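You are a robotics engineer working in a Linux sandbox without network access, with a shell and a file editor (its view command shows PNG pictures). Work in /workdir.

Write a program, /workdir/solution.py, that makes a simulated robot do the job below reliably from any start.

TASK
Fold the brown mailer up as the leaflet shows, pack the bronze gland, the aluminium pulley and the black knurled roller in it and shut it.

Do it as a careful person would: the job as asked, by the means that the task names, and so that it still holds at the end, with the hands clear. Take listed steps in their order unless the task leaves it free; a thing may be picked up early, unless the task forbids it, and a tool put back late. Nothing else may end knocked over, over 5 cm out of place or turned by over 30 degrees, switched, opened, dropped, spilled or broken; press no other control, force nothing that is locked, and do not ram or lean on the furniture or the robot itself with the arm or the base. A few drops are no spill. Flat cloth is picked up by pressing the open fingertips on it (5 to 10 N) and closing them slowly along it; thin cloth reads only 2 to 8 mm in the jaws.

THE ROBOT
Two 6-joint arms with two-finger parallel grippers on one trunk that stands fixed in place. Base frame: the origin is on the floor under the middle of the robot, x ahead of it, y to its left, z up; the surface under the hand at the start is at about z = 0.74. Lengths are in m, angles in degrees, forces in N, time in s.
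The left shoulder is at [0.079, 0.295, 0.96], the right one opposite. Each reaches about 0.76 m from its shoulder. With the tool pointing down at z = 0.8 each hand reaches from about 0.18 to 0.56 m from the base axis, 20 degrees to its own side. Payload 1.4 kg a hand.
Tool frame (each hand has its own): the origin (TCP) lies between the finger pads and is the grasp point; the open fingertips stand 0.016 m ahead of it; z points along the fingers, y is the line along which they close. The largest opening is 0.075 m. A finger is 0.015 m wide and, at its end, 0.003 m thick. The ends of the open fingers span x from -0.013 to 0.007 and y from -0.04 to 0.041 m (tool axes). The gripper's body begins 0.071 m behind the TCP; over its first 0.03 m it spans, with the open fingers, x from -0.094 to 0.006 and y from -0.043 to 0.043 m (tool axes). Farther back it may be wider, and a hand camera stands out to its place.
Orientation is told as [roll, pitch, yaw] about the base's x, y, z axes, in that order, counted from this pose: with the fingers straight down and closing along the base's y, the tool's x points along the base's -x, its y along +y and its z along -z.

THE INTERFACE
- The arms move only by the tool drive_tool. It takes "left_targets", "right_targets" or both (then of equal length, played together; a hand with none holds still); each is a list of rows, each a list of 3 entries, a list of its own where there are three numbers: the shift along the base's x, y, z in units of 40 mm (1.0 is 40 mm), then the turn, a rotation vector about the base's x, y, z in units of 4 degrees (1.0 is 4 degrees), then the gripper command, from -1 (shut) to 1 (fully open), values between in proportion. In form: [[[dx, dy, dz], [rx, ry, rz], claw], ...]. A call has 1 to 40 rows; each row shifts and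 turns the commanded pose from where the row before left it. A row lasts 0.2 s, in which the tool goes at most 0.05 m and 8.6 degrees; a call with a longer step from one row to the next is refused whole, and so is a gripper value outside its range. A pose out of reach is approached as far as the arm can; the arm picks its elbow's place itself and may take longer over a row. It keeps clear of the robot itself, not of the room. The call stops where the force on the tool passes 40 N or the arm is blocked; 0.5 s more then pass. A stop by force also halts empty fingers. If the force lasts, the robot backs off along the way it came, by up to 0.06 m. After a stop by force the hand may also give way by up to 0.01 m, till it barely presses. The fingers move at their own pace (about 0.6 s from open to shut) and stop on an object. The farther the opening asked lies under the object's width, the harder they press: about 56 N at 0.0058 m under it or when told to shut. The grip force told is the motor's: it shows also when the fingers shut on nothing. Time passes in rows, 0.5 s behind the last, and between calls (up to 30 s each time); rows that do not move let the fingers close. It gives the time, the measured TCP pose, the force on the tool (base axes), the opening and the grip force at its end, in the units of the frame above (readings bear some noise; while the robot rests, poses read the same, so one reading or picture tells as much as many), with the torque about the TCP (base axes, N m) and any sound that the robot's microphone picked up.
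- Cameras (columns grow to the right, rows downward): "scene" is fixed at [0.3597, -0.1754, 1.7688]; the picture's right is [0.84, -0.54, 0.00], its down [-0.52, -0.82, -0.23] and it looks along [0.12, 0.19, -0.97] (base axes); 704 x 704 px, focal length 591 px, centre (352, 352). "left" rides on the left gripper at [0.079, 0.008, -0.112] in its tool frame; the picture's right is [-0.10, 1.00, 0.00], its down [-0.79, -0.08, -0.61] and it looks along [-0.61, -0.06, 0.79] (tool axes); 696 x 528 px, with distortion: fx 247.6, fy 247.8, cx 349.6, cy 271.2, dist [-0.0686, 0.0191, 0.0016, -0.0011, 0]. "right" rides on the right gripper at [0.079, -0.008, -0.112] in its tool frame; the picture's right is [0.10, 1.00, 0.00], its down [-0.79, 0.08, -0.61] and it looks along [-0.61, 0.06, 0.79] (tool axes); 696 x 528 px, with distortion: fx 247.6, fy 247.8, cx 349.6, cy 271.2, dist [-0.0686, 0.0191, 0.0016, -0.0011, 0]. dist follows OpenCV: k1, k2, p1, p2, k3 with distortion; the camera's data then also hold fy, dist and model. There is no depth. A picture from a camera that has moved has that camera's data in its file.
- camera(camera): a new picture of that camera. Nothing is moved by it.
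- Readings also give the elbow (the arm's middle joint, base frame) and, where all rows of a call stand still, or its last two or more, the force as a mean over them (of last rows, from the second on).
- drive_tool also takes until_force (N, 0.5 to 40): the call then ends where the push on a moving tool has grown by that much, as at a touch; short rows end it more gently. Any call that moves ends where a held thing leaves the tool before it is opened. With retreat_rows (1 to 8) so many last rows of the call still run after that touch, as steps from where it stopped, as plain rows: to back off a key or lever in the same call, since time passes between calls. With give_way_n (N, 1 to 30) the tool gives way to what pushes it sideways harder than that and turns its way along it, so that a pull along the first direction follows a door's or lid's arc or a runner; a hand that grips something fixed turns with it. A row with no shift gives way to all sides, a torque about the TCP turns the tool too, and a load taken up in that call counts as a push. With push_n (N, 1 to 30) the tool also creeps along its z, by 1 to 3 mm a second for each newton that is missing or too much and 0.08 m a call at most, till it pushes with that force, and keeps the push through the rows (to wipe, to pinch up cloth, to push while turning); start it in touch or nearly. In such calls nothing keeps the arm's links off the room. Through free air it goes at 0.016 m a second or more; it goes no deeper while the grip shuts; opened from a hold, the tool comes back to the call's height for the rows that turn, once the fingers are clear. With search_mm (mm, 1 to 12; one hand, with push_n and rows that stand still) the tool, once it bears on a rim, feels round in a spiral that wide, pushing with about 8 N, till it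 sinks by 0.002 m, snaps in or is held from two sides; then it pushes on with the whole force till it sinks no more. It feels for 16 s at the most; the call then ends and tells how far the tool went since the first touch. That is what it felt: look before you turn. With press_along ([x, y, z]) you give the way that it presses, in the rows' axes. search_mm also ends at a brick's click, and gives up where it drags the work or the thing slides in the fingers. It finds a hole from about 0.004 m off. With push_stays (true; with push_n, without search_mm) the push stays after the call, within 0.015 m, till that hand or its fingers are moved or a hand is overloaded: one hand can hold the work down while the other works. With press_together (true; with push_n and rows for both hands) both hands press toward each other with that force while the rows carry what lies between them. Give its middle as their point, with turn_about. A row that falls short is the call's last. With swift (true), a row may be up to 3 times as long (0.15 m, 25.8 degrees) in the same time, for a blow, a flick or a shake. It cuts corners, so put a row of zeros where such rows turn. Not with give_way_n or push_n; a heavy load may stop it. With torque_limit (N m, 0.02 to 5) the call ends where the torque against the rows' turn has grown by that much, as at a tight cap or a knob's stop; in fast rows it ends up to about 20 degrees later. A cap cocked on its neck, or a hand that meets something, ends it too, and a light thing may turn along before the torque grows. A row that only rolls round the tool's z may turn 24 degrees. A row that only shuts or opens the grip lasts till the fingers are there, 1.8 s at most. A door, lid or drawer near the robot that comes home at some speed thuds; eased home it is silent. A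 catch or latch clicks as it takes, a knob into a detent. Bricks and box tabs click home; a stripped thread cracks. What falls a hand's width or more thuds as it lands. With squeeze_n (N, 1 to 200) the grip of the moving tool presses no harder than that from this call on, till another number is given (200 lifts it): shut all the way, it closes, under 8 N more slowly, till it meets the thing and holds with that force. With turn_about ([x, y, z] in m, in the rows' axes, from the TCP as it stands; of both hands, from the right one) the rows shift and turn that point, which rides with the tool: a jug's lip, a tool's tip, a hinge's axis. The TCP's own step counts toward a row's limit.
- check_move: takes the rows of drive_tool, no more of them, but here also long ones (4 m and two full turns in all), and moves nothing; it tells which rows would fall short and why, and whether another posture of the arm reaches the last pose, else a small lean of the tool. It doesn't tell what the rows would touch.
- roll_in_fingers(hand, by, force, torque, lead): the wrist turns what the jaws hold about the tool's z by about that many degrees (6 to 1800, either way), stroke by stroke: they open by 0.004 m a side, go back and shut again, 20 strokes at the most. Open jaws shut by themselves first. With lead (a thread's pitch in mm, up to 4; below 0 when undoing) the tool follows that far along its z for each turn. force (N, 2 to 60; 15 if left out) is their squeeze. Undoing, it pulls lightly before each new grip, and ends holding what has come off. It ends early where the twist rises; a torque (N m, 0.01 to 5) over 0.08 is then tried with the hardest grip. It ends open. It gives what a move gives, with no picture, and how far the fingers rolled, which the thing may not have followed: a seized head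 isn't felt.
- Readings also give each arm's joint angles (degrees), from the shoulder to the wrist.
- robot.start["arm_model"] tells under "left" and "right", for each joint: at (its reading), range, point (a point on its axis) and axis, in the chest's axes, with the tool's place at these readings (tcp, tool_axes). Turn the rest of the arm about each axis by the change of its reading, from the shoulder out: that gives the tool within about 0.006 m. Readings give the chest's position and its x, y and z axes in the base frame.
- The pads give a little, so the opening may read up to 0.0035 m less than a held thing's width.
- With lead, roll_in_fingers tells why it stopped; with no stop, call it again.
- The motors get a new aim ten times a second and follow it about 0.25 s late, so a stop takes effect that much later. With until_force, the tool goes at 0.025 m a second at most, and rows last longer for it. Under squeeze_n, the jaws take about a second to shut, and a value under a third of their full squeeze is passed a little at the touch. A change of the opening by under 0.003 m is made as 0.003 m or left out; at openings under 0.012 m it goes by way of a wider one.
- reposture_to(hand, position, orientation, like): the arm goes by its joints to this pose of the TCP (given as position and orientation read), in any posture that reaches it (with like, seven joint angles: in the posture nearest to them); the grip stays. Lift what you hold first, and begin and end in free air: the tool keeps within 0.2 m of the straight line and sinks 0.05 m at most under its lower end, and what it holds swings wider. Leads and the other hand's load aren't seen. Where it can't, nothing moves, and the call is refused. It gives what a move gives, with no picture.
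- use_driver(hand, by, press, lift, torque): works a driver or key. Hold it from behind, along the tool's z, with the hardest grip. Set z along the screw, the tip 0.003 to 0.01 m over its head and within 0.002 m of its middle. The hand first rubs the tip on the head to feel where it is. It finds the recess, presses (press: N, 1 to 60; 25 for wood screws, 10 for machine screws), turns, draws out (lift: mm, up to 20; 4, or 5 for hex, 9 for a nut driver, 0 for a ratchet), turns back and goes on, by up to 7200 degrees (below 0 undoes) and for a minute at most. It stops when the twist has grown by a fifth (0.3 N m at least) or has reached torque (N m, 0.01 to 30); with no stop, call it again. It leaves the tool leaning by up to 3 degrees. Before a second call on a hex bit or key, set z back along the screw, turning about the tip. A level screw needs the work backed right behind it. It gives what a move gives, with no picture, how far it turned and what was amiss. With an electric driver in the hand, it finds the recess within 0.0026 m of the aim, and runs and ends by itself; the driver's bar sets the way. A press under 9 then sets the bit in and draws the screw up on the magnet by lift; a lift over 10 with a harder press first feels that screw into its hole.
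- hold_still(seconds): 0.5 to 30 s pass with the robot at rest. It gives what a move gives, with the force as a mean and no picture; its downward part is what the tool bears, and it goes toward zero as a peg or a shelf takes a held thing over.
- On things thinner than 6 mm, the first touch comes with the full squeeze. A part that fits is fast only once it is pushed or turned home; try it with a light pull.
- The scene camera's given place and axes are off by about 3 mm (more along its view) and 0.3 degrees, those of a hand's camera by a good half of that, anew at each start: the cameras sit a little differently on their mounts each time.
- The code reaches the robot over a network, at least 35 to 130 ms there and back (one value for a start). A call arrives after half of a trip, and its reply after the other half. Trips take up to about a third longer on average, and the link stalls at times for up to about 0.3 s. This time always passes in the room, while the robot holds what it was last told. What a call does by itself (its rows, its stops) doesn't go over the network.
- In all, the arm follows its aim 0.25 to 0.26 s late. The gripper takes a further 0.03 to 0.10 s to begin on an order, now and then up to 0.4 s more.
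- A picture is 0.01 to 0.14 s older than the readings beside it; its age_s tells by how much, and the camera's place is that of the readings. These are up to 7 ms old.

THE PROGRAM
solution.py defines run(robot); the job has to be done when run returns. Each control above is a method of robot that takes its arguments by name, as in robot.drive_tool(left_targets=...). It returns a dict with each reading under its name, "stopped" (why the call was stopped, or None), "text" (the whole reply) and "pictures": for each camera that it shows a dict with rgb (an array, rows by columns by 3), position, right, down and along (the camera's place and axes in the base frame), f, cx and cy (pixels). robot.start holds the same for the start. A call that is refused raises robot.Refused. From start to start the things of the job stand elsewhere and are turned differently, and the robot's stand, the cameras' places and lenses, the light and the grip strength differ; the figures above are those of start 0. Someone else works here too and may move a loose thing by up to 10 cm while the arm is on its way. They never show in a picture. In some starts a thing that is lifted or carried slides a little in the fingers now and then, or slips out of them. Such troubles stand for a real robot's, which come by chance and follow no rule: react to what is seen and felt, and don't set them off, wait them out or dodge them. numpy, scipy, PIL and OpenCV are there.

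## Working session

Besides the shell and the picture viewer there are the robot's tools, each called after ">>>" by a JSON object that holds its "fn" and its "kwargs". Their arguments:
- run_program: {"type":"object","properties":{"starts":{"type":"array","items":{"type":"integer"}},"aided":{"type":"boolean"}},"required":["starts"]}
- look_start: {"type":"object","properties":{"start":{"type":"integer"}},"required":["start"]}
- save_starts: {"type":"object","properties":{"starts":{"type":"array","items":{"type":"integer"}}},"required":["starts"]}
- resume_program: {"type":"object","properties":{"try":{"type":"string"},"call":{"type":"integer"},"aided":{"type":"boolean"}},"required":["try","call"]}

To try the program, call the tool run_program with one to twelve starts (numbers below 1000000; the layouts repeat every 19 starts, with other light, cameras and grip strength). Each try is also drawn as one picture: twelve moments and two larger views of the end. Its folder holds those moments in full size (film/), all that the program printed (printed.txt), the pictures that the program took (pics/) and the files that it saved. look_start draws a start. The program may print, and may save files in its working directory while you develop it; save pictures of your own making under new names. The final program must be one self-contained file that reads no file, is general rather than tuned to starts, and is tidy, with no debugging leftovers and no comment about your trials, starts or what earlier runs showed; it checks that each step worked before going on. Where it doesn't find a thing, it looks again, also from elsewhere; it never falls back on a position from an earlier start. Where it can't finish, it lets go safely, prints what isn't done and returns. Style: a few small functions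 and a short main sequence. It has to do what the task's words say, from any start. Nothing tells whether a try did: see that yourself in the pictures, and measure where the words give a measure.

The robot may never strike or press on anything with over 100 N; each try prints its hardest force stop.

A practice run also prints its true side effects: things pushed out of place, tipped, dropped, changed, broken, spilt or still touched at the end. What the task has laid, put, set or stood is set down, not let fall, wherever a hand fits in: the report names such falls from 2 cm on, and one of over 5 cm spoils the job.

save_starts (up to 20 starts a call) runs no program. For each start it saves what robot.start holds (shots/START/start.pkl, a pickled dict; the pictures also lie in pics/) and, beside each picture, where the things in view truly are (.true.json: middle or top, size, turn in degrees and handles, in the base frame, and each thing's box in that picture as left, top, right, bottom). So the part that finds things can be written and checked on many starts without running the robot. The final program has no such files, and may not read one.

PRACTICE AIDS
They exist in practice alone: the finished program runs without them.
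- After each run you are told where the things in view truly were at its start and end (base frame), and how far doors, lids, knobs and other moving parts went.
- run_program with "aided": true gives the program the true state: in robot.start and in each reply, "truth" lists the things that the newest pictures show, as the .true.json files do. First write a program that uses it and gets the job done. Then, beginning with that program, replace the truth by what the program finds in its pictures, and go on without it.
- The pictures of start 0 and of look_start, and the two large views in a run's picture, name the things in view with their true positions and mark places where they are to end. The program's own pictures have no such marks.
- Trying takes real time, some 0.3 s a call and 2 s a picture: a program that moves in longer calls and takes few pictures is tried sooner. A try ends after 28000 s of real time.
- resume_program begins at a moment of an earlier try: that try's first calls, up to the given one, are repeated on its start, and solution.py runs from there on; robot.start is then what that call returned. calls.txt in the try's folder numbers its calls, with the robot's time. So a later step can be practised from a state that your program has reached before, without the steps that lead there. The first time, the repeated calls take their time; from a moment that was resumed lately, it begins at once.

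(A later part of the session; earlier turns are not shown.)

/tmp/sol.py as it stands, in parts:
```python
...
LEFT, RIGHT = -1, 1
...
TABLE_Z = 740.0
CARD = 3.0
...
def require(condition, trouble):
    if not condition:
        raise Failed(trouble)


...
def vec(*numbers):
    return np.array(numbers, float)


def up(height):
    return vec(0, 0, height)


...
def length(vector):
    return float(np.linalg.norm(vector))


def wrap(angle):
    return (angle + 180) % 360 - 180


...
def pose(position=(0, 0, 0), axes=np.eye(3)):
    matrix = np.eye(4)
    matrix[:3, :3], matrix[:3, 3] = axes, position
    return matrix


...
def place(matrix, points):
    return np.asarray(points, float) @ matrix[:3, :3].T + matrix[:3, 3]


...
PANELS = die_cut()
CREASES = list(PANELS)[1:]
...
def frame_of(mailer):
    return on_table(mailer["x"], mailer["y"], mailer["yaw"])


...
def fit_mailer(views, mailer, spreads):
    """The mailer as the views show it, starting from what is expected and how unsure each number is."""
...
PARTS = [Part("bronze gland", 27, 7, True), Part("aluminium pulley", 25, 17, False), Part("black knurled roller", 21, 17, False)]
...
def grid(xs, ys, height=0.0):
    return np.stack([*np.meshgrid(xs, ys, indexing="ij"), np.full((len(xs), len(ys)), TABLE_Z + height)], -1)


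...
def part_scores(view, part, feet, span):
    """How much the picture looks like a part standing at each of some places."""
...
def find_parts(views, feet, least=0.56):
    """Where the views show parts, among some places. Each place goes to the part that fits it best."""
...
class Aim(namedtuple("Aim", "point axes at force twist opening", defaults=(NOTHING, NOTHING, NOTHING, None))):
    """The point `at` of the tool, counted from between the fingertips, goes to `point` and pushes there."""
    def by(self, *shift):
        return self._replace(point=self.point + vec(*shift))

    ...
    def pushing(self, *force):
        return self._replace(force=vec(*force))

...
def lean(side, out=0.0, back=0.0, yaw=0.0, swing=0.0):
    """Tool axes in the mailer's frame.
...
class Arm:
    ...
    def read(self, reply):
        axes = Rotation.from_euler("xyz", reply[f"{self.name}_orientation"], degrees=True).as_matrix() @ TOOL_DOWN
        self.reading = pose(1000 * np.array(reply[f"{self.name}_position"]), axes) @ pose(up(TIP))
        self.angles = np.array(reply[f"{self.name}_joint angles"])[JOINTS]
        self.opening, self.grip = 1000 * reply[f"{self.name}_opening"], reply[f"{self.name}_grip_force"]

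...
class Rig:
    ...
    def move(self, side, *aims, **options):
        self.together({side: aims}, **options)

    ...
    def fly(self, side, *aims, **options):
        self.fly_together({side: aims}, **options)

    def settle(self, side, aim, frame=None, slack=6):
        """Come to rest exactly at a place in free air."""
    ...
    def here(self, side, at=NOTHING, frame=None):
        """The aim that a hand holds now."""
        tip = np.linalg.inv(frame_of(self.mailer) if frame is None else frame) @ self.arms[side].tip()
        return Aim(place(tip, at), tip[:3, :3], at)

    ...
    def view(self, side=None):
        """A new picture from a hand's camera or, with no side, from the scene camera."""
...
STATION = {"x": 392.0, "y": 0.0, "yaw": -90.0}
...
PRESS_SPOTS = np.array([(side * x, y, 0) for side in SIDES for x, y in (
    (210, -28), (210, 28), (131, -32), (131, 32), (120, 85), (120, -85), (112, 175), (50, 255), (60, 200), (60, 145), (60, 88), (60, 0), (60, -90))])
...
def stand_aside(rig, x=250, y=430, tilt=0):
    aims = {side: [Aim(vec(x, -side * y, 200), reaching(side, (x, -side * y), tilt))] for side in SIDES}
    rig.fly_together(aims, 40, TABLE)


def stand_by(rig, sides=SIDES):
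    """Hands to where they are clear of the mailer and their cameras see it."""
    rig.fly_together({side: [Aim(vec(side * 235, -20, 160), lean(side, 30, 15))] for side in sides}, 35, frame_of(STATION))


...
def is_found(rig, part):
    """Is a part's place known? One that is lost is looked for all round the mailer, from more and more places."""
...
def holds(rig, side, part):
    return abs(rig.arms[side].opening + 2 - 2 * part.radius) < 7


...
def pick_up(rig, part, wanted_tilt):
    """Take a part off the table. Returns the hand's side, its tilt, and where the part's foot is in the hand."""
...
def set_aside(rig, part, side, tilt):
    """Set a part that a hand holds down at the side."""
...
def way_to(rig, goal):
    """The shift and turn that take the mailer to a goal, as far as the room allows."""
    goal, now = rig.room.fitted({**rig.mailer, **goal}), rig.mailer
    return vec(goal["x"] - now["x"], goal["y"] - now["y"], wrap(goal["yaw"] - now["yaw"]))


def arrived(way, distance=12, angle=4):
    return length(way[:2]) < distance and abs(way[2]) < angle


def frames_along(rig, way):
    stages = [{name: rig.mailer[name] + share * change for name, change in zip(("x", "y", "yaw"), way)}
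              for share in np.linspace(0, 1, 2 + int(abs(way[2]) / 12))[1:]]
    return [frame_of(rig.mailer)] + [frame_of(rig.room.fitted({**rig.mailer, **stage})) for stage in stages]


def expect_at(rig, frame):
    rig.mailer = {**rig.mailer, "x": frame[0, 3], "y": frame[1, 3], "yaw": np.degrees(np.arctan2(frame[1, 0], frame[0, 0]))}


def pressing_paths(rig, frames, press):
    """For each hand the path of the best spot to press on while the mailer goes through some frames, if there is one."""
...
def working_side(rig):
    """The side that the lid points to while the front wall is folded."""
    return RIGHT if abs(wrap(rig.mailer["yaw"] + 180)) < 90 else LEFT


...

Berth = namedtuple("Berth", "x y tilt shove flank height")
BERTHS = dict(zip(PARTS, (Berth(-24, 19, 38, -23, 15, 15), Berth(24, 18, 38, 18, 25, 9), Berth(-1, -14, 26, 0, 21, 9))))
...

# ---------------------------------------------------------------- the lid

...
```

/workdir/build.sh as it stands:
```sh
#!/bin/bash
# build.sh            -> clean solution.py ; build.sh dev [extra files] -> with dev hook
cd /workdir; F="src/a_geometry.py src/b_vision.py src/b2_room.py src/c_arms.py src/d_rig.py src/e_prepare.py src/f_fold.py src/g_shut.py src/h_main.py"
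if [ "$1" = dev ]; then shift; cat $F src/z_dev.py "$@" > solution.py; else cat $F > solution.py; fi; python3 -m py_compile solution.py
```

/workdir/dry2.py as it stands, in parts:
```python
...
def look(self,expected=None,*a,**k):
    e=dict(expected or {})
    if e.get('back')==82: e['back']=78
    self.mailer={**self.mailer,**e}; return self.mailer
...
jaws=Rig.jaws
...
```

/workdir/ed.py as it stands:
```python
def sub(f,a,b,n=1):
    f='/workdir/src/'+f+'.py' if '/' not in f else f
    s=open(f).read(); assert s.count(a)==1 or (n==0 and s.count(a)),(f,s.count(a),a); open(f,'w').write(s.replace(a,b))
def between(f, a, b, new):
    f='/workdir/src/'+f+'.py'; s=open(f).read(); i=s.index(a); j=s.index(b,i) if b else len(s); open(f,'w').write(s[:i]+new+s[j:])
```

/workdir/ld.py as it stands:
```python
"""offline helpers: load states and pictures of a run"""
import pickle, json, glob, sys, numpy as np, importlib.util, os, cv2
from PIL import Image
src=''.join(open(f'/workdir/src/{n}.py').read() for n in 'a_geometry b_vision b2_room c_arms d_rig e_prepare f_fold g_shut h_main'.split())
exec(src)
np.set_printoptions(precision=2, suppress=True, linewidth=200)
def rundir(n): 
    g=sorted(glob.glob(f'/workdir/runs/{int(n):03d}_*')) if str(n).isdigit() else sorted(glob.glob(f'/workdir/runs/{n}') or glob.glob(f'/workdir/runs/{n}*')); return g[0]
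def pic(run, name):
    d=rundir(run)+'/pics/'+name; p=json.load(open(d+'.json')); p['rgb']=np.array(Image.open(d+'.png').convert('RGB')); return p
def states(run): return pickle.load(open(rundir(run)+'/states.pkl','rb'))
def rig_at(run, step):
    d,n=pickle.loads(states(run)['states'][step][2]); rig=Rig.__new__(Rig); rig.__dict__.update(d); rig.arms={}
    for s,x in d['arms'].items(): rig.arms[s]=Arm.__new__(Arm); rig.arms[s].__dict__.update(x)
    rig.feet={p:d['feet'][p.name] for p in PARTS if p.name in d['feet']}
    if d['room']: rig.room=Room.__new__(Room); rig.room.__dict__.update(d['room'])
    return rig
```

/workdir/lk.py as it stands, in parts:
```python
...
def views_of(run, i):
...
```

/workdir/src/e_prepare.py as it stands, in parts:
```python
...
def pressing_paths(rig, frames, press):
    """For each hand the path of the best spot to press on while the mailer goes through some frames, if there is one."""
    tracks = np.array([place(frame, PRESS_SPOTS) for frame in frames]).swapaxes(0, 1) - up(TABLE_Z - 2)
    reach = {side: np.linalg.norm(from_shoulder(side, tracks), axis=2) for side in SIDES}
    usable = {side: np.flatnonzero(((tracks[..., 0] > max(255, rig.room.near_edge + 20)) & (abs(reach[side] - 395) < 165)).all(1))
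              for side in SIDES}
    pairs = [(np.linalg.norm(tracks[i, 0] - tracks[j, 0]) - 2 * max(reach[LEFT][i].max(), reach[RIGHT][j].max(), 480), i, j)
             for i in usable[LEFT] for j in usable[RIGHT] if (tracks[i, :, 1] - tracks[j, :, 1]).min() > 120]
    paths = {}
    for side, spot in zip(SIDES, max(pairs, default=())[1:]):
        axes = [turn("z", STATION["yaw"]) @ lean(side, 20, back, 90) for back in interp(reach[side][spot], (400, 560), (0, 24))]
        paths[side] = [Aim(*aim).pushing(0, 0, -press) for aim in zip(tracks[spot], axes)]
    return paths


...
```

View /workdir/v/a.png

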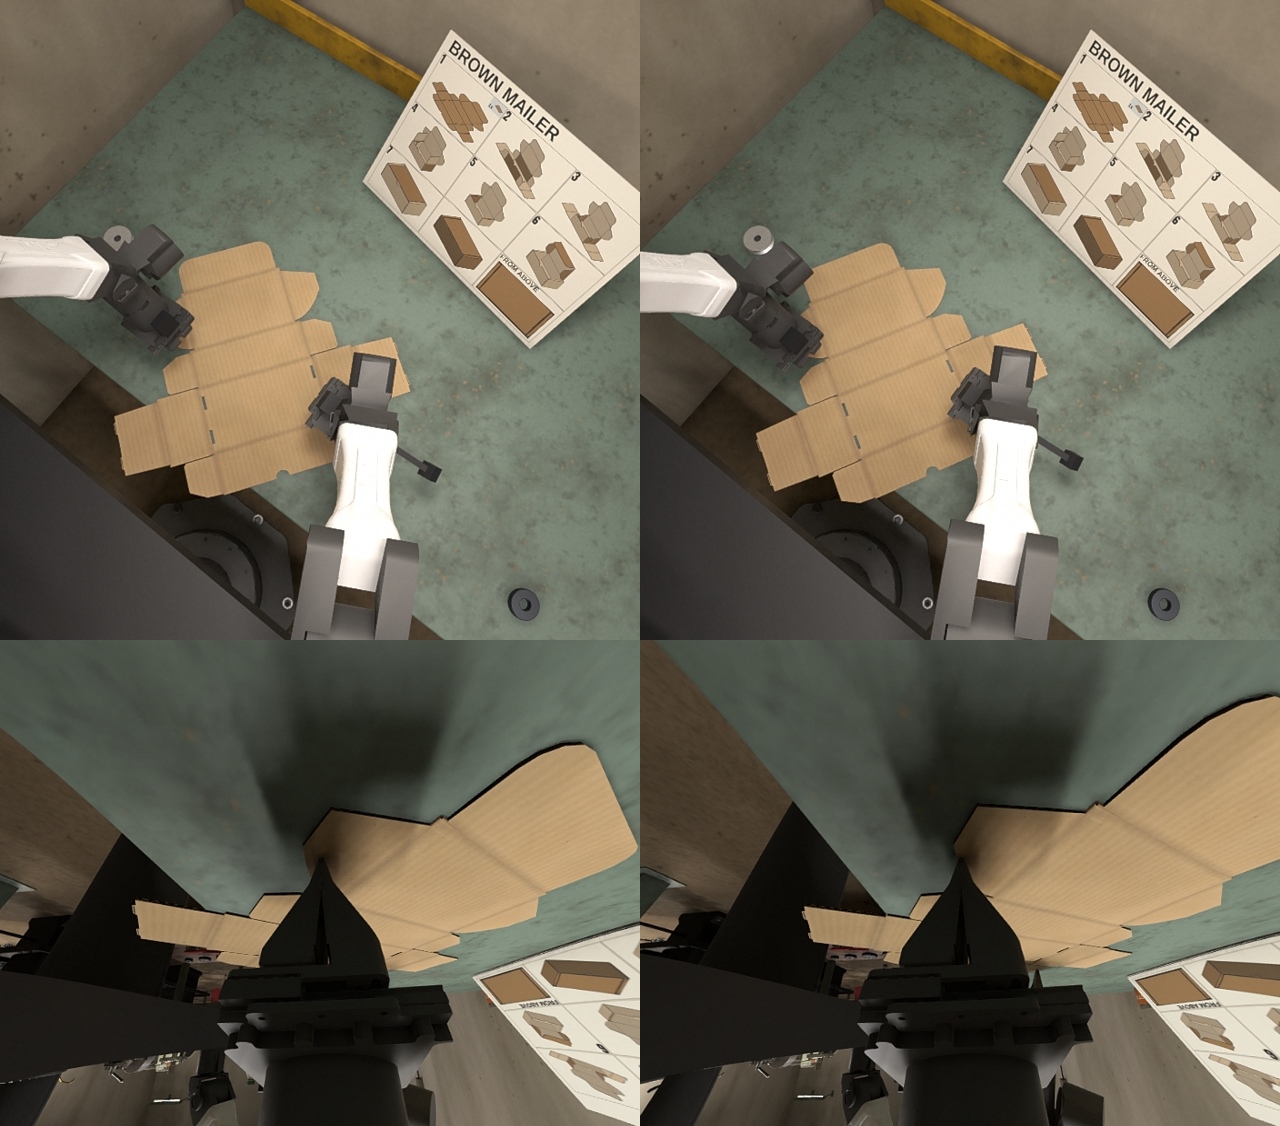

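```bash
cd /workdir && cat src/a_geometry.py src/b_vision.py
```

```text
"""Fold the brown mailer, pack the three parts in it and shut it.

Lengths are in mm, angles in degrees and forces in N. The mailer's frame has its origin on the table
under the middle of the floor, X along its length, Y toward the lid and Z up. A side is LEFT or RIGHT,
of the robot and of the mailer alike.
"""
import re
from collections import namedtuple
from contextlib import suppress

import cv2
import numpy as np
from numpy import interp
from scipy import ndimage
from scipy.optimize import least_squares
from scipy.spatial import ConvexHull
from scipy.spatial.transform import Rotation

LEFT, RIGHT = -1, 1
SIDES = {LEFT: "left", RIGHT: "right"}
TABLE_Z = 740.0
CARD = 3.0
TIP = 16.0
TOOL_DOWN = np.diag([-1.0, 1.0, -1.0])


class Failed(Exception):
    """A step did not work and could not be put right."""


def require(condition, trouble):
    if not condition:
        raise Failed(trouble)


# ---------------------------------------------------------------- geometry

def vec(*numbers):
    return np.array(numbers, float)


def up(height):
    return vec(0, 0, height)


def unit(vectors):
    return vectors / (np.linalg.norm(vectors, axis=-1, keepdims=True) + 1e-9)


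def length(vector):
    return float(np.linalg.norm(vector))


def wrap(angle):
    return (angle + 180) % 360 - 180


def turn(axis, degrees=1.0):
    axis = np.eye(3)["xyz".index(axis)] if isinstance(axis, str) else np.asarray(axis, float)
    return cv2.Rodrigues(np.radians(axis * degrees))[0]


def turn_between(start, end):
    return Rotation.from_matrix(end[:3, :3] @ start[:3, :3].T).as_rotvec(degrees=True)


def pose(position=(0, 0, 0), axes=np.eye(3)):
    matrix = np.eye(4)
    matrix[:3, :3], matrix[:3, 3] = axes, position
    return matrix


def on_table(x, y, yaw=0.0):
    return pose((x, y, TABLE_Z), turn("z", yaw))


def place(matrix, points):
    return np.asarray(points, float) @ matrix[:3, :3].T + matrix[:3, 3]


def about(point, axes):
    return pose(np.asarray(point, float) - axes @ np.asarray(point, float), axes)


def nudged(matrix, change):
    """A pose shifted by change[:3] and turned in place by the rotation vector change[3:]."""
    return pose(matrix[:3, 3] + change[:3], turn(change[3:]) @ matrix[:3, :3])


def difference(start, end):
    return np.r_[end[:3, 3] - start[:3, 3], turn_between(start, end)]


def solid(corners, margin=0.0):
    """The convex hull of some points as twelve planes."""
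    planes = np.unique(ConvexHull(corners).equations.round(3) + 0.0, axis=0) - [0, 0, 0, margin]
    return np.resize(planes, (12, 4))


def meets(eye, points, solids, reach):
    """For each solid and point: does the ray from the eye, up to `reach` times as far as the point, meet it?"""
    height = (solids @ np.append(eye, 1))[..., None]
    slope = solids[..., :3] @ (points - eye).T + 1e-9
    crossing = -height / slope
    enter = np.where(slope < 0, crossing, 0).max(1)
    leave = np.where(slope > 0, crossing, np.inf).min(1)
    return np.maximum(enter, 0) < np.minimum(leave, reach)


# ---------------------------------------------------------------- the mailer's shape

Panel = namedtuple("Panel", "parent hinge axis outline")


def die_cut():
    """The panels by name, with their creases and outlines as they lie flat."""
    def mirrored(*half):
        return list(half) + [(-x, y) for x, y in half[::-1]]

    panels = {
        "floor": Panel(None, (0, 0), (0, 0), mirrored((98.3, -54), (98.3, 54))),
        "front": Panel("floor", (0, -54), (-1, 0), mirrored((95, -120), (95, -54))),
        "back": Panel("floor", (0, 54), (1, 0), mirrored((95, 54), (95, 120))),
        "lid": Panel("back", (0, 120), (1, 0), mirrored((87, 120), (87, 224.5))),
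        "flap": Panel("lid", (0, 224.5), (1, 0), mirrored((82.5, 224.5), (82.5, 264), (78, 277), (65, 284))),
    }
    ear = [(95, 57), (141, 57), (145, 61), (145, 102), (121, 116), (95, 118)]
    paired = {
        "outer": ("floor", [(98.3, -55), (164.3, -55), (164.3, 55), (98.3, 55)]),
        "top": ("outer", [(164.3, -51), (171, -51), (171, 51), (164.3, 51)]),
        "inner": ("top", [(171, -51), (235.5, -48.3), (235.5, 48.3), (171, 51)]),
        "back ear": ("back", ear),
        "front ear": ("front", [(x, -y) for x, y in ear[::-1]]),
        "wing": ("lid", [(87, 122), (99, 124), (110, 129), (122, 138), (133, 151), (144, 167), (144, 198), (87, 218)]),
    }
    for side, word in SIDES.items():
        for name, (parent, outline) in paired.items():
            parent = f"{word} {parent}" if parent in paired else parent
            corners = [(side * x, y) for x, y in outline][::side]
            panels[f"{word} {name}"] = Panel(parent, (side * outline[0][0], 0), (0, -side), corners)
    return panels


def lineage(name):
    return [name] + lineage(PANELS[name].parent) if name else []


def panel_edges(spacing=4.0):
    """Points along the panels' outlines: panel number, place, outward direction, and whether on a crease."""
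    rows = []
    for number, panel in enumerate(PANELS.values()):
        ring = np.array(panel.outline, float)
        for start, end in zip(ring, np.roll(ring, -1, 0)):
            outward = unit(end - start)[::-1] * [1, -1]
            count = max(1, int(np.linalg.norm(end - start) / spacing))
            for x, y in np.linspace(start, end, 2 * count + 1)[1::2]:
                beyond = (x + 0.5 * outward[0], y + 0.5 * outward[1])
                crease = any(cv2.pointPolygonTest(np.float32(p.outline), beyond, False) > 0 for p in PANELS.values())
                thumb_notch, tab = abs(x) < 14 and y < -119, abs(x) > 235 and 16 < abs(y) < 41
                if not thumb_notch and not tab:
                    rows.append((number, x, y, 0, *outward, 0, crease))
    rows = np.array(rows)
    return rows[:, 0].astype(int), rows[:, 1:4], rows[:, 4:7], rows[:, 7] > 0


PANELS = die_cut()
CREASES = list(PANELS)[1:]
CARRIES = np.array([[crease in lineage(name) for crease in CREASES] for name in PANELS])
PANEL_SOLIDS = np.array([solid([(x, y, z * CARD / 2) for x, y in p.outline for z in (-1, 1)]) for p in PANELS.values()])
EDGE_PANEL, EDGE_POINT, EDGE_OUTWARD, EDGE_IS_CREASE = panel_edges()


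def panel_poses(mailer):
    """The pose of each panel's flat coordinates. A mailer is a dict of x, y, yaw and its creases' angles."""
    poses = {None: frame_of(mailer) @ pose(up(CARD / 2))}
    for name, panel in PANELS.items():
        poses[name] = poses[panel.parent] @ about((*panel.hinge, 0), turn((*panel.axis, 0), mailer.get(name, 0)))
    return np.array([poses[name] for name in PANELS])


def on_panel(name, point, *angles):
    """A point of a panel, given as it lies flat, with the creases from there to the floor at some angles."""
    for crease, angle in zip(lineage(name), angles):
        point = place(about((*PANELS[crease].hinge, 0), turn((*PANELS[crease].axis, 0), angle)), point)
    return point + up(CARD / 2)


def outline(mailer):
    poses = panel_poses(mailer)[EDGE_PANEL]
    return (poses[:, :3, :3] @ EDGE_POINT[..., None])[..., 0] + poses[:, :3, 3]


def frame_of(mailer):
    return on_table(mailer["x"], mailer["y"], mailer["yaw"])


def flat_mailer(x=0.0, y=0.0, yaw=0.0):
    return {"x": x, "y": y, "yaw": yaw, **dict.fromkeys(CREASES, 0.0)}


# ---------------------------------------------------------------- pictures

def blur(image, width):
    return cv2.GaussianBlur(image, (0, 0), width)


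def sample(image, pixels):
    """The image's values at an array of pixels; zero outside of it."""
    flat = pixels.reshape(-1, pixels.shape[-2], 2).astype(np.float32)
    return cv2.remap(image, flat, None, cv2.INTER_LINEAR).reshape(pixels.shape[:-1] + image.shape[2:])


def table_colour(picture):
    """The colour of the green table top in a picture that shows much of it."""
    pixels = blur(np.float32(picture["rgb"]), 2)[::4, ::4].reshape(-1, 3)
    pixels = pixels[pixels[:, 1] > 45]
    hue = pixels / pixels[:, 1:2]
    table = hue.sum(1) + hue[:, 0] < np.percentile(hue.sum(1) + hue[:, 0], 15)
    for _ in range(4):
        table = np.linalg.norm(hue - np.median(hue[table], 0), axis=1) < 0.05
    return np.median(hue[table], 0) * np.median(pixels[table, 1])


def camera_pose(picture):
    axes = Rotation.from_matrix(np.array([picture[key] for key in ("right", "down", "along")]).T).as_matrix()
    return pose(1000 * np.array(picture["position"]), axes)


class View:
    """A picture in units of the table's colour, its camera's pose and how unsure that is, and what may hide things."""

    def __init__(self, picture, table, camera, slack, hiding):
        self.given, self.pose, self.slack, self.hiding = camera, camera, np.repeat(slack, 3), np.array(hiding)
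        self.reported = camera_pose(picture)
        self.focal = vec(picture["f"], picture.get("fy", picture["f"]))
        self.centre = vec(picture["cx"], picture["cy"]) - 0.5
        self.lens = picture.get("dist", np.zeros(5))
        self.colour = np.float32(picture["rgb"] / table)
        red, green, blue = np.moveaxis(self.colour, 2, 0)
        self.shades = blur(np.dstack([(red + green) / 2, red - (green + 2 * blue) / 3]), 0.7)
        soft = blur(self.shades, 1.5)
        self.brown = np.clip((soft[..., 1] / (soft[..., 0] + 0.05) - 0.1) / 0.18, 0, 1)

    def project(self, points):
        local = place(np.linalg.inv(self.pose), points)
        x, y = (np.clip(local[..., i] / np.maximum(local[..., 2], 1), -2, 2) for i in (0, 1))
        k1, k2, p1, p2, _ = self.lens
        r = x * x + y * y
        gain = 1 + k1 * r + k2 * r * r
        bent = x * gain + 2 * p1 * x * y + p2 * (r + 2 * x * x), y * gain + p1 * (r + 2 * y * y) + 2 * p2 * x * y
        return np.stack(bent, -1) * self.focal + self.centre

    def shows(self, points):
        inside = (np.abs(self.project(points) - self.centre) < self.centre - 12).all(-1)
        return inside & ~meets(self.pose[:3, 3], points, self.hiding, 1).any(0)


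# ---------------------------------------------------------------- matching the mailer's shape to pictures

EDGE_BLOOM = 0.4
Edges = namedtuple("Edges", "panel point pull pixel normal width outer")


def visible_edges(view, mailer, chosen=True):
    """The panel edges that the view should show.

    For each: its panel, point, pixels moved per mm, pixel, outward normal in the picture, the width of the
    cut face behind it, and whether it is part of the mailer's silhouette.
    """
    poses, eye = panel_poses(mailer), view.pose[:3, 3]
    chosen = np.flatnonzero(np.ones(len(EDGE_PANEL), bool) & chosen)
    panel = EDGE_PANEL[chosen]
    axes, origin = poses[panel, :3, :3], poses[panel, :3, 3]
    middle, outward = (axes @ EDGE_POINT[chosen, :, None])[..., 0] + origin, (axes @ EDGE_OUTWARD[chosen, :, None])[..., 0]
    face = axes[..., 2] * np.sign(((eye - middle) * axes[..., 2]).sum(1, keepdims=True))
    point = middle + face * CARD / 2
    across = unit(np.cross(np.cross(face, outward), point - eye))
    across *= np.sign((across * outward).sum(1, keepdims=True))
    pixel = view.project(point)
    normal = unit(view.project(point + np.cross(face, outward)) - pixel)[:, ::-1] * [1, -1]
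    scale = ((view.project(point + across) - pixel) * normal).sum(1)
    normal, scale = normal * np.sign(scale)[:, None], np.abs(scale)
    width = np.maximum(-CARD * (face * across).sum(1), 0)
    solids = PANEL_SOLIDS @ np.linalg.inv(poses)
    others = np.arange(len(PANELS))[:, None] != panel
    hidden = (meets(eye, point, solids, 1 - 2.5 / np.linalg.norm(point - eye, axis=1)) & others).any(0)
    outer = ~(meets(eye, point + across * (width[:, None] + 3.5), solids, 9) & others).any(0)
    keep = view.shows(point) & ~hidden & (outer | ~EDGE_IS_CREASE[chosen]) & (scale > 0.1)
    return Edges(*(array[keep] for array in (panel, point, across * scale[:, None], pixel, normal, width * scale, outer)))


def edge_evidence(view, edges, offsets, span=1.0):
    """How much the picture looks like each edge, at some offsets along its normal."""
    def step(at):
        pixels = [edges.pixel[:, None] + (at + side * span)[..., None] * edges.normal[:, None] for side in (-1, 1)]
        inside, outside = (sample(view.shades, p) for p in pixels)
        light, brown = np.moveaxis((inside - outside) / (inside[..., :1] + outside[..., :1] + 0.3), 2, 0)
        return np.where(edges.outer[:, None], np.maximum(3 * brown + 0.3 * np.abs(light), 0), np.abs(light))

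    at = offsets + np.zeros((len(edges.pixel), 1))
    return step(at) + 0.5 * step(at + edges.width[:, None])


def agreement(views, mailer, chosen=True, leeway=2.0):
    """Edges found less edges missed, and the share found."""
    found = [np.zeros(0)]
    for view in views:
        edges = visible_edges(view, mailer, chosen)
        if len(edges.pixel):
            strength = edge_evidence(view, edges, np.arange(-leeway, leeway + 0.1), 1.5).max(1)
            on_card = sample(view.brown, edges.pixel - 2.5 * edges.normal)
            beside_card = sample(view.brown, edges.pixel + (edges.width[:, None] + 4) * edges.normal)
            found.append(np.clip(strength / 0.12, 0, 1) * (0.3 + 0.7 * on_card) * (1 - 0.5 * beside_card * edges.outer))
    found = np.concatenate(found)
    return (found - 0.4).sum(), found.sum() / (len(found) + 1)


def search_place(view, mailer, reach, yaws, grid=5.0):
    """The mailer moved to where its silhouette best fits the brown in the view."""
    brown, best = blur(view.brown, 2), (-np.inf, mailer)
    shifts = np.array([(x, y, 0) for x in np.arange(-reach, reach + 1, grid) for y in np.arange(-reach, reach + 1, grid)])
    for yaw in yaws:
        turned = {**mailer, "yaw": mailer["yaw"] + yaw}
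        edges = visible_edges(view, turned, np.arange(len(EDGE_PANEL)) % 3 == 0)
        point, across = edges.point[edges.outer], unit(edges.pull[edges.outer])
        if len(point):
            inside, outside = (sample(brown, view.project(point + side * 7 * across + shifts[:, None])) for side in (-1, 1))
            score = (inside - outside).sum(1)
            x, y, _ = shifts[score.argmax()]
            best = max(best, (score.max(), {**turned, "x": turned["x"] + x, "y": turned["y"] + y}), key=lambda b: b[0])
    return best[1]


def search_crease(views, mailer, name, spread):
    """The mailer with one crease at the angle that best fits the views."""
    chosen = CARRIES[EDGE_PANEL, CREASES.index(name)]
    step = 2.0 if name in ("back", "lid") else 3.0
    angles = np.arange(max(mailer[name] - 2.5 * spread, -90), min(mailer[name] + 2.5 * spread, 176), step)
    scores = [agreement(views, {**mailer, name: a}, chosen, 3)[0] - ((a - mailer[name]) / spread) ** 2 for a in angles]
    return {**mailer, name: angles[np.argmax(scores)]}


def mend(views, mailer, name):
    """The mailer with one crease sought over its whole range, if the views plainly contradict its angle."""
    chosen = CARRIES[EDGE_PANEL, CREASES.index(name)]
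    if 0.05 < agreement(views, mailer, chosen)[1] < 0.6:
        options = [mailer] + [{**mailer, name: angle} for angle in range(-44, 176, 4)]
        scores, shares = np.array([agreement(views, option, chosen, 3) for option in options]).T
        if scores.max() > scores[0] + 20 and shares[scores.argmax()] > 0.8:
            return options[scores.argmax()]
    return mailer


def edge_motion(view, mailer, edges):
    """How far each edge moves in the picture with each of the mailer's numbers, and with the camera."""
    poses = panel_poses(mailer)[1:]
    hinges = np.array([place(p, (*PANELS[name].hinge, 0)) for p, name in zip(poses, CREASES)])
    axes = np.array([p[:3, :2] @ PANELS[name].axis for p, name in zip(poses, CREASES)])
    moment = np.radians(np.cross(edges.point[:, None] - hinges, edges.pull[:, None]))
    yaw = np.radians(np.cross(edges.point - (mailer["x"], mailer["y"], 0), edges.pull))[:, 2]
    camera = np.c_[edges.pull, np.radians(np.cross(edges.point - view.pose[:3, 3], edges.pull))]
    return np.c_[edges.pull[:, :2], yaw, (moment * axes).sum(2) * CARRIES[edges.panel]], -camera


def refine(views, mailer, spreads, reaches, expected=None, chosen=True):
    """Fit the mailer and the views' poses to the nearest edges. Returns the mailer and the fit's information."""
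    names = list(mailer)
    prior = np.r_[[(expected or mailer)[name] for name in names], np.zeros(6 * len(views))]
    state = np.concatenate([list(mailer.values())] + [difference(view.given, view.pose) for view in views])
    belief = np.diag(np.concatenate([[spreads.get(name, 0.01) for name in names]] + [v.slack for v in views]) ** -2.0)
    for reach in reaches:
        slopes, misses = [np.zeros((0, len(state)))], [np.zeros(0)]
        for number, view in enumerate(views):
            edges = visible_edges(view, mailer, chosen)
            if len(edges.pixel):
                offsets = np.linspace(-reach, reach, 25)
                evidence = edge_evidence(view, edges, offsets, max(1, reach / 6))
                peak = (evidence * np.exp(-0.5 * (offsets / reach) ** 2)).argmax(1)
                before, top, after = (evidence[np.arange(len(peak)), np.clip(peak + i, 0, 24)] for i in (-1, 0, 1))
                miss = offsets[peak] + reach / 24 * np.clip((before - after) / np.minimum(before - 2 * top + after, -1e-9), -1, 1)
                miss -= EDGE_BLOOM * edges.outer
                slope = np.zeros((len(peak), len(state)))
                own = len(names) + 6 * number
                slope[:, :len(names)], slope[:, own:own + 6] = edge_motion(view, mailer, edges)
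                good = (top > 0.06) & (peak > 0) & (peak < 24)
                slopes.append(slope[good])
                misses.append(miss[good])
        slope, miss, change, scale = np.vstack(slopes), np.concatenate(misses), 0 * state, max(reach / 4, 0.7)
        for _ in range(6):
            weight = 1 / (scale ** 2 + (miss - slope @ change) ** 2) / 4
            information = slope.T @ (weight[:, None] * slope)
            change = np.linalg.solve(information + belief, slope.T @ (weight * miss) + belief @ (prior - state))
        state += change
        mailer = dict(zip(names, state))
        for view, correction in zip(views, state[len(names):].reshape(-1, 6)):
            view.pose = nudged(view.given, correction)
    return mailer, information


def fit_mailer(views, mailer, spreads):
    """The mailer as the views show it, starting from what is expected and how unsure each number is."""
    expected, unsure = mailer, [name for name in CREASES if spreads[name] > 4]
    sure = ~CARRIES[:, [CREASES.index(name) for name in unsure]].any(1)[EDGE_PANEL]
    if spreads["x"] > 5:
        mailer = search_place(views[0], mailer, 2.5 * spreads["x"], spreads["yaw"] * np.linspace(-2, 2, 9), 4)
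    mailer, _ = refine(views, mailer, spreads, (12, 6), expected, sure)
    for name in unsure:
        mailer = search_crease(views, mailer, name, spreads[name])
    mailer, _ = refine(views, mailer, spreads, (8, 5, 3, 2.5), expected)
    for name in (name for name in CREASES if spreads[name] > 1):
        mended = mend(views, mailer, name)
        if mended is not mailer:
            expected = {**expected, name: mended[name]}
            mailer, _ = refine(views, mended, spreads, (6, 4, 2.5), expected)
    return mailer
```

```bash
cd /workdir && cat ed.py; python3 - <<'E'
from ed import *
sub('a_geometry', '''def panel_edges(spacing=4.0):''', '''def depth_in_card(x, y):
    """How far a point of the flat mailer is inside a panel; less than zero if it is off the card."""
    return max(cv2.pointPolygonTest(np.float32(panel.outline), (x, y), True) for panel in PANELS.values())


def panel_edges(spacing=4.0):''')
sub('a_geometry', '''                beyond = (x + 0.5 * outward[0], y + 0.5 * outward[1])
                crease = any(cv2.pointPolygonTest(np.float32(p.outline), beyond, False) > 0 for p in PANELS.values())
''', '''                crease = depth_in_card(*((x, y) + 0.5 * outward)) > 0
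''')
sub('e_prepare', '''    """For each hand the path of the best spot to press on while the mailer goes through some frames, if there is one."""
    tracks = np.array([place(frame, PRESS_SPOTS) for frame in frames]).swapaxes(0, 1) - up(TABLE_Z - 2)
''', '''    """For each hand the path of the best spot to press on while the mailer goes through some frames, if there is one.

    The card lags behind the fingers, so they need room on it to creep ahead.
    """
    creeps = 0.35 * (place(np.linalg.inv(frames[0]) @ frames[-1], PRESS_SPOTS) - PRESS_SPOTS)
    roomy = [depth_in_card(x, y) > -1 for x, y, _ in PRESS_SPOTS + creeps]
    tracks = np.array([place(frame, PRESS_SPOTS) for frame in frames]).swapaxes(0, 1)[roomy] - up(TABLE_Z - 2)
''')
E
cat > /tmp/sl.py <<'E'
import sys
exec(open('/workdir/ld.py').read())
import glob
seen={}
for d in sorted(glob.glob('/workdir/runs/0[89]*_start*/states.pkl')):
    r=d.split('/')[-2]
    try: rig=rig_at(r,5)
    except Exception: continue
    seen[int(r.split('start')[1])%19]=r
for s,r in sorted(seen.items()):
  out=[]
  for creep in (0,1):
    rig=rig_at(r,5); side=working_side(rig); used=[]
    D=depth_in_card
    if not creep: globals()['depth_in_card']=lambda x,y:5
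    for n in range(12):
        way = way_to(rig, {"x": STATION["x"], "y": -45.0 * side, "yaw": -90.0 - 72 * side})
        if arrived(way): break
        way=vec(*(way[:2] * min(1.1, 130 / length(way[:2]))), np.clip(1.15 * way[2], -42, 42))
        for k,share in enumerate(((1, 1, 1), (1, 1, 0.6), (0.6, 0.6, 0.3), (0.5, 0.5, 0))):
            frames = frames_along(rig, way * share); paths = pressing_paths(rig, frames, 9)
            if paths: break
        if not paths: used.append('NONE'); break
        used.append(f"{k}:"+'/'.join('%d,%d'%tuple(place(np.linalg.inv(frames[0]),p[0].point+up(740))[:2].round()) for p in paths.values()))
        m0=dict(rig.mailer); expect_at(rig, frames[-1]); m=rig.mailer
        rig.mailer={**m, **{k:m0[k]+0.9*(m[k]-m0[k]) for k in 'xy'}, 'yaw':m0['yaw']+0.78*wrap(m['yaw']-m0['yaw'])}
    globals()['depth_in_card']=D
    out.append(used)
  print(s,len(out[0]),len(out[1]),' '.join(out[1]))
E
python3 /tmp/sl.py
```

```text
def sub(f,a,b,n=1):
    f='/workdir/src/'+f+'.py' if '/' not in f else f
    s=open(f).read(); assert s.count(a)==1 or (n==0 and s.count(a)),(f,s.count(a),a); open(f,'w').write(s.replace(a,b))
def between(f, a, b, new):
    f='/workdir/src/'+f+'.py'; s=open(f).read(); i=s.index(a); j=s.index(b,i) if b else len(s); open(f,'w').write(s[:i]+new+s[j:])
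0 2 2 0:-120,85/120,-85 0:-50,255/120,-85
1 2 2 0:-120,-85/120,85 0:-120,-85/60,200
2 2 2 0:-60,-90/60,200 0:-120,-85/50,255
3 2 2 0:-131,32/120,-85 0:-60,145/120,-85
4 2 2 0:50,255/-60,-90 0:50,255/-60,-90
5 1 1 0:-50,255/120,-85
6 3 3 0:131,-32/-120,85 0:120,-85/-60,200 0:-60,-90/50,255
7 2 2 0:-120,85/60,0 0:-60,200/60,-90
8 1 1 0:-60,145/120,-85
9 2 2 0:-210,-28/120,85 0:-120,-85/60,200
10 2 2 0:-120,-85/131,32 0:-120,-85/60,200
11 2 2 0:-120,85/210,-28 0:-60,200/120,-85
12 3 3 0:112,175/-120,-85 0:60,200/-120,-85 0:50,255/-60,-90
13 2 2 0:-131,-32/131,32 0:-120,-85/60,200
14 2 2 0:-60,145/120,-85 0:-50,255/120,-85
15 2 2 0:120,-85/-60,200 0:-60,-90/50,255
16 2 2 0:-131,-32/131,32 0:-120,-85/60,200
17 2 2 0:-120,-85/131,32 0:-120,-85/50,255
18 2 2 0:-131,32/131,32 0:-120,-85/112,175
```

```bash
cd /workdir && for s in 4 5 8 11 13 14 15 16 17 18; do echo -n "$s: "; grep -E "move<put_in.*F\[|move<shove.*F\[" runs/095_start$s/log.txt | sed 's/.* e\[\([^]]*\)\].*/[\1]/; s/  */ /g' | tr '\n' ' '; echo; done
cat > /tmp/ib.py <<'E'
exec(open('/workdir/lk.py').read())
np.set_printoptions(precision=0)
for s in (4,5,8,11,13,14,15,16,17,18):
    r=f'095_start{s}'; st=states(r); out=[]
    for step in (16,17,18):
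        n=st['states'][step][0]; i=max(i for i,L in enumerate(st['looks']) if L['n']<=n)
        rig,L,views=views_of(r,i); m=L['mailer']; fit_mailer(views,m,{**dict.fromkeys(CREASES,0.5),'x':2,'y':2,'yaw':1})
        floor = place(frame_of(m) @ pose(up(CARD - TABLE_Z)), grid(np.arange(-70, 71, 3.0), np.arange(-33, 34, 3.0)).reshape(-1, 3))
        f=find_parts(views,floor,0.3); inv=np.linalg.inv(frame_of(m))
        sc=lambda p:max(part_scores(v,p,f[p][None],2.0)[0] for v in views)
        out.append(' '.join(f"{p.name[1]}{place(inv,f[p])[:2].round().astype(int).tolist()}{sc(p):.2f}" for p in PARTS if p in f))
    print(s,' | '.join(out))
E
python3 /tmp/ib.py
```

```text
4: [-3. -0.9 2.6] [-0.5 0.3 -5.9] [-1.9 -2.3 2.9] [4.3 2.3 5. ] [ 1.2 -2.6 4.1] 
5: [-1.5 -2.5 3.8] [4.8 4.2 4.5] [-0.8 -1.5 3.8] [5.9 3.3 7.9] [ 2.5 -2.2 2.7] 
8: [ 0.1 -1.3 5.6] [8.4 2.4 3.2] [-1.7 -0.9 3.1] [4.5 3.5 6.7] [ 2.1 -2.9 3.1] [ 1.3 -1.2 3.4] 
11: [-2.2 -1.6 1.5] [0.5 1.7 1.6] [-2.1 -0.8 1.6] [4.6 4. 9.1] [ 3.6 -0.6 2.2] 
13: [-2.6 -1.2 3.9] [7.9 2. 3.6] [-0.4 -0.1 3.8] [3.6 3.5 5.4] [ 4.6 -2.9 2.5] 
14: [-1.9 -0.3 2.9] [6.1 5.6 4.4] [-3.1 -1.4 3.9] [4.7 4.5 7.7] [ 0.6 -0.4 4.2] 
15: [ 0.1 -0.8 3.3] [5.5 3.1 2.9] [ 1.4 -1.1 3.5] [4.8 3.8 7.7] [ 1.7 -0.2 2.6] 
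16: [-1.7 -2.1 0.9] [3.1 3.4 2.5] [ 0.2 -1. 1.6] [4.3 4.2 7.1] [ 0.6 -2.2 2. ] 
17: [-1. -0.8 2.8] [6.3 3.6 3.3] [-0.5 -0.2 2.5] [3.5 2.1 7.3] [ 1.8 -2.4 2.1] 
18: [0.8 1.5 8.4] [4.8 3.3 2.2] [0.6 1.6 5.9] [-4.3 11.7 17.3] [ 1.8 -1.1 4.6] [-1.2 1.6 19.4] 
4 r[-50, 15]0.71 | r[-49, 15]0.70 l[46, 18]0.71 | r[-54, 16]0.67 l[-10, -4]0.30 l[53, 19]0.62
5 r[-43, 11]0.77 | r[-43, 11]0.78 l[45, 17]0.90 | r[-48, 14]0.66 l[45, 17]0.90 l[0, -16]0.87
8 r[-41, 13]0.75 | r[-39, 11]0.76 l[45, 16]0.86 | r[-42, 14]0.70 l[48, 18]0.87 l[1, -17]0.82
11 r[-45, 17]0.78 | r[-45, 17]0.78 l[45, 17]0.90 | r[-45, 17]0.78 l[46, 18]0.90 l[3, -16]0.83
13 r[-40, 14]0.77 | r[-40, 13]0.77 l[45, 18]0.88 | r[-41, 14]0.65 l[45, 18]0.89 l[5, -17]0.84
14 r[-44, 10]0.73 | r[-42, 10]0.74 l[47, 13]0.86 | r[-47, 12]0.70 l[47, 14]0.86 l[2, -17]0.81
15 r[-41, 12]0.74 | r[-44, 14]0.74 l[45, 18]0.89 | r[-43, 14]0.61 l[45, 19]0.89 l[0, -15]0.84
16 r[-46, 15]0.75 | r[-46, 15]0.76 l[45, 16]0.86 | r[-47, 16]0.77 l[45, 16]0.87 l[-1, -16]0.79
17 r[-42, 17]0.78 | r[-42, 17]0.78 l[44, 16]0.86 | r[-42, 17]0.79 l[45, 16]0.87 l[1, -19]0.83
18 r[-39, 19]0.75 | r[-42, 20]0.63 l[18, 24]0.87 | r[-42, 20]0.64 l[18, 25]0.81 l[0, -13]0.76
```

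```bash
cd /workdir && python3 - <<'E'
from ed import *
between('g_shut', 'Berth = namedtuple', '# ---------------------------------------------------------------- the lid', '''Berth = namedtuple("Berth", "x y tilt end flank height")
BERTHS = dict(zip(PARTS, (Berth(-24, 19, 38, -46, 15, 13), Berth(24, 18, 38, 42, 25, 11), Berth(-1, -14, 26, 0, 21, 11))))


def way_out(side, aim):
    x, y, _ = aim.point
    return [Aim(vec(x, y - 8, 75), aim.axes), Aim(vec(side * 40, -50, 110), aim.axes)]


def put_in(rig, part):
    """Carry a part into the open mailer and set it down. Returns where, if it stayed in the hand all the way."""
    berth = BERTHS[part]
    side, tilt, foot_in_hand = pick_up(rig, part, berth.tilt)
    if abs(tilt - berth.tilt) > 4:
        set_aside(rig, part, side, tilt)
        side, tilt, foot_in_hand = pick_up(rig, part, berth.tilt)
    down = Aim(vec(berth.x, berth.y, CARD), lean(side, 0, tilt), foot_in_hand)
    del rig.feet[part]
    rig.move(side, rig.here(side).by(0, 0, 10), Aim(vec(side * 190, -20, 45), down.axes), pace=30)
    rig.move(side, Aim(vec(side * 150, -20, 105), down.axes), down.by(0, -12, 98), down.by(0, 0, 50), pace=30)
    rig.settle(side, down.by(0, 0, 22), slack=20)
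    rig.move(side, down.pushing(0, 0, -2.5), pace=4)
    held = holds(rig, side, part)
    rig.jaws(side, 2 * part.radius + 7)
    rig.fly(side, down.by(0, 0, 30), pace=12)
    rig.fly(side, *way_out(side, rig.here(side)), pace=25)
    return down.point if held else None


def seen_inside(rig, part, felt):
    """Where a part lies in the mailer. If no camera shows it, that is where the hand felt it last, if it did."""
    stand_by(rig)
    frame = frame_of(rig.look())
    floor = place(frame @ pose(up(CARD - TABLE_Z)), grid(np.arange(-70, 71, 3.0), np.arange(-33, 34, 3.0)).reshape(-1, 3))
    found = find_parts(rig.views, floor, 0.5)
    if part not in found:
        stand_aside(rig)
        found = find_parts([rig.view()], floor, 0.42)
        stand_by(rig)
    return place(np.linalg.inv(frame), found[part]) if part in found else felt


def shove(rig, berth, foot):
    """Push a part by its flank along the mailer's floor, to make room for the next. Returns where to."""
    way, y = np.sign(berth.end), np.clip(foot[1], 0, 22)
    start = Aim(vec(foot[0] - way * (berth.flank + 11), y, berth.height), lean(LEFT, 0, berth.tilt), opening=0)
    end = start.by(berth.end - foot[0] + 8 * way, 0, 0)
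    rig.fly(LEFT, Aim(vec(-150, -40, 125), start.axes, opening=0), *way_out(LEFT, start)[::-1], start.by(0, 0, 25), pace=25)
    rig.settle(LEFT, start.by(0, 0, 18), slack=20)
    rig.fly(LEFT, start, pace=5, trust=0.7)
    rig.move(LEFT, start, end.pushing(way, 0, 0), pace=5)
    rig.fly(LEFT, end.by(-6 * way, 0, 20), *way_out(LEFT, end), pace=15)
    return vec(berth.end, y, CARD)


def pack(rig, part):
    """Put a part in the mailer. One that slips has to turn up either on the table or in the mailer."""
    berth, foot = BERTHS[part], None
    for _ in range(4):
        if foot is None:
            foot = seen_inside(rig, part, put_in(rig, part) if is_found(rig, part) else None)
    require(foot is not None, f"the {part.name} does not get into the mailer")
    for _ in range(3):
        if np.sign(berth.end) * (berth.end - foot[0]) > 10:
            foot = seen_inside(rig, part, shove(rig, berth, foot))


''')
E
grep -n "way_out" src/*.py; CARD=4 python3 dry2.py 0 | grep -E "put_in|shove|seen_ins|Error|Trace" | head -20; sed -n 1,60p dry2.py
```

```text
src/f_fold.py:81:def end_pinch(rig, side, pinch, way_out):
src/f_fold.py:83:    rig.fly(side, pinch, pinch.by(*way_out), pace=20)
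src/g_shut.py:9:def way_out(side, aim):
src/g_shut.py:30:    rig.fly(side, *way_out(side, rig.here(side)), pace=25)
src/g_shut.py:52:    rig.fly(LEFT, Aim(vec(-150, -40, 125), start.axes, opening=0), *way_out(LEFT, start)[::-1], start.by(0, 0, 25), pace=25)
src/g_shut.py:56:    rig.fly(LEFT, end.by(-6 * way, 0, 20), *way_out(LEFT, end), pace=15)
call 332  play:697<settle:753<put_in:1496<pack:1536  l lid=1@2/2 f3-
call 335  play:697<put_in:1500<pack:1536  l floor=0@1/4 f0+  l lid=1@4/4 f3-  l lt=0@1/4 f3+  l li=0@1/4 f3+  l lfe=2@1/4 f3+  l lw=2@4/4 f3+
call 336  play:697<put_in:1501<pack:1536  l flap=2@2/6 f3+
"dry2.py START [k] : runs the src program against a fake robot (limits, keep-out, hand-hand) with vision bypassed"
import sys,pickle,traceback,glob
from hand import *
from off import truth,truepose
from fit0 import reading
import os,functools
@functools.lru_cache(None)
def hulls(o): return {k:ConvexHull(v).equations for k,v in hand_parts(o).items()}
def card_check(s,rows,note,i):
    if not os.environ.get('CARD') or not any(f.name=='fly_together' for f in traceback.extract_stack()): return
    PP=G['panel_poses'](rig.mailer)
    for h in rows:
        I=np.linalg.inv(s.T[h]); H=hulls(round((s.g[h]+1)*37.5))
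        for n,P in zip(G['PANELS'],PP):
            p=place(I@P,PTS[n][::2])
            if p[:,2].min()>30 or np.linalg.norm(p,axis=1).min()>230: continue
            d,k=min(((p@E[:,:3].T+E[:,3]).max(1).min()-1.5,k) for k,E in H.items())
            if d<float(os.environ['CARD']): note(h[0]+' '+''.join(w[0] for w in n.split()) if ' ' in n else h[0]+' '+n,d,i,' '+k)
src=open('dry.py').read().replace("            if i%3 and i<N-1: continue","            card_check(s,rows,note,i)\n            if i%3 and i<N-1: continue"); exec(src[src.index('class Fake'):src.index("        if W:")]+'''        if W: print(f'call {s.n}','<'.join(f'{f.name}:{f.lineno}' for f in traceback.extract_stack()[::-1] if f.filename=='sol' and f.name not in('call','drive','together','move','fly','fly_together','attempt','run'))[:70],*[v[1] for v in W.values()],sep='  ')
        return s.reply()
''')
n=int(sys.argv[1]); K=float(sys.argv[2]) if len(sys.argv)>2 else 0.63; UNTIL=int(sys.argv[3]) if len(sys.argv)>3 else 99
G={}; code=''.join(open(f).read() for f in sorted(glob.glob('src/[a-h]*.py'),key=lambda f:f.replace('b2_','b_z'))); open('/tmp/sol.py','w').write(code); exec(compile(code,'sol','exec'),G)
import os
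if os.environ.get('REAL'): G['JOINT_STIFFNESS']=G['JOINT_STIFFNESS']*1e3
f=Fake(n); T=truth(n%19); M=truepose(T); Rig=G['Rig']; rig=Rig(f); S={}
def look(self,expected=None,*a,**k):
    e=dict(expected or {})
    if e.get('back')==82: e['back']=78
    self.mailer={**self.mailer,**e}; return self.mailer
Rig.look=look; view=Rig.view
def find_blank(rig):
    p=f.start['pictures']['scene']; v=G['View'](p,rig.tables['scene'],rig.scene,(1,1),[x for a in rig.arms.values() for x in a.solids(True)])
    G['stand_aside'](rig); rig.mailer=G['flat_mailer'](*M[:2,3],np.degrees(np.arctan2(M[1,0],M[0,0]))); rig.feet={P:1000*np.array([*T[P.name]['centre'][:2],.74]) for P in G['PARTS']}; rig.room=G['Room'](v,rig.mailer,rig.feet.values())
    print('mailer',[round(rig.mailer[k]) for k in('x','y','yaw')],'edge',rig.room.near_edge)
Rig.view=lambda *a:None
G['STEPS'][0]=('find',find_blank); G['see_again']=G['is_inside']=lambda *a:True; G['holds']=lambda *a:True; G['sight_blank']=lambda rig,side:rig.arms[side].sightings.append(0)
jaws=Rig.jaws
def j(self,side,o,sq=200):
    jaws(self,side,o,sq); self.arms[side].grip=10; return o or 6
Rig.jaws=j
def po(rig,side,arc,crease,target):
    out=np.sign(G['PANELS'][crease].hinge[1])
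    for a,F in((140,9),(150,15),(160,22)):
        if a<target+5: rig.move(side,arc(a+3).pushing(0,-.25*out*F,-F))
    return target
G['press_over']=po; here=Rig.here
def tog(self,paths,pace=10,frame=None,**k):
    for s,p in paths.items(): S[s]=(G['frame_of'](self.mailer) if frame is None else frame)@pose(p[-1].point,p[-1].axes)@pose(-np.array(p[-1].at,float))
    return tog0(self,paths,pace,frame,**k)
tog0=Rig.together; Rig.together=tog
for s,a in rig.arms.items(): a.tip=(lambda s,a:lambda:S.get(s,a.reading))(s,a)
st=G['stroke']
def stroke(rig,way):
    if len(sys.argv)>4: print('   stroke',[round(rig.mailer[k]) for k in('x','y','yaw')],way)
    t=f.n; st(rig,way); S['strokes']=S.get('strokes',0)+1
G['stroke']=stroke
def req(c,t):
    if not c: print('  require failed:',t,)
G['require']=reqTraceback (most recent call last):
  File "/workdir/dry2.py", line 62, in <module>
    t=f.t; step(rig,*args)
           ~~~~^^^^^^^^^^^
  File "sol", line 1536, in pack
  File "sol", line 1513, in seen_inside
  File "sol", line 466, in find_parts
  File "sol", line 455, in find_part
AttributeError: 'NoneType' object has no attribute 'shows'
```

```bash
cd /workdir && sed -i 's/way_out(side, aim)/exit_path(side, aim)/; s/\*way_out(/*exit_path(/g' src/g_shut.py && sed -i "s/G\['see_again'\]=G\['is_inside'\]=lambda \*a:True;/G['see_again']=lambda *a:True; G['seen_inside']=lambda rig,p,felt:(G['stand_by'](rig),felt)[1];/" dry2.py && CARD=4 python3 dry2.py 0 | grep -E "put_in|shove|seen_ins|Error|Trace" | head -20
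```

```text
call 332  play:697<settle:753<put_in:1496<pack:1536  l lid=1@2/2 f3-
call 335  play:697<put_in:1500<pack:1536  l floor=0@1/4 f0+  l lid=1@4/4 f3-  l lt=0@1/4 f3+  l li=0@1/4 f3+  l lfe=2@1/4 f3+  l lw=2@4/4 f3+
call 336  play:697<put_in:1501<pack:1536  l flap=2@2/6 f3+
call 338  play:697<shove:1523<pack:1540  l flap=3@14/16 f3-
call 339  play:697<settle:753<shove:1524<pack:1540  l lid=3@1/1 f3-
call 340  play:697<shove:1525<pack:1540  l lid=4@2/4 f3-
call 342  play:697<shove:1527<pack:1540  l lid=4@1/10 f3-  l flap=3@5/10 f3-
call 351  play:697<settle:753<put_in:1496<pack:1536  l lid=2@2/2 f3-
call 354  play:697<put_in:1500<pack:1536  l floor=-1@1/4 f0-  l lid=2@4/4 f3-  l rw=1@4/4 f3-
call 355  play:697<put_in:1501<pack:1536  l flap=2@2/6 f3-
call 358  play:697<settle:753<shove:1524<pack:1540  l lid=4@1/1 f3-
call 373  play:697<put_in:1500<pack:1536  r floor=2@1/4 f0+  r front=0@1/4 f3+
```

```bash
cd /workdir && echo "UNTIL, TRIES = 99, 3" > /tmp/x.py; ./build.sh dev /tmp/x.py && tail -1 solution.py
```

```text
UNTIL, TRIES = 99, 3
```

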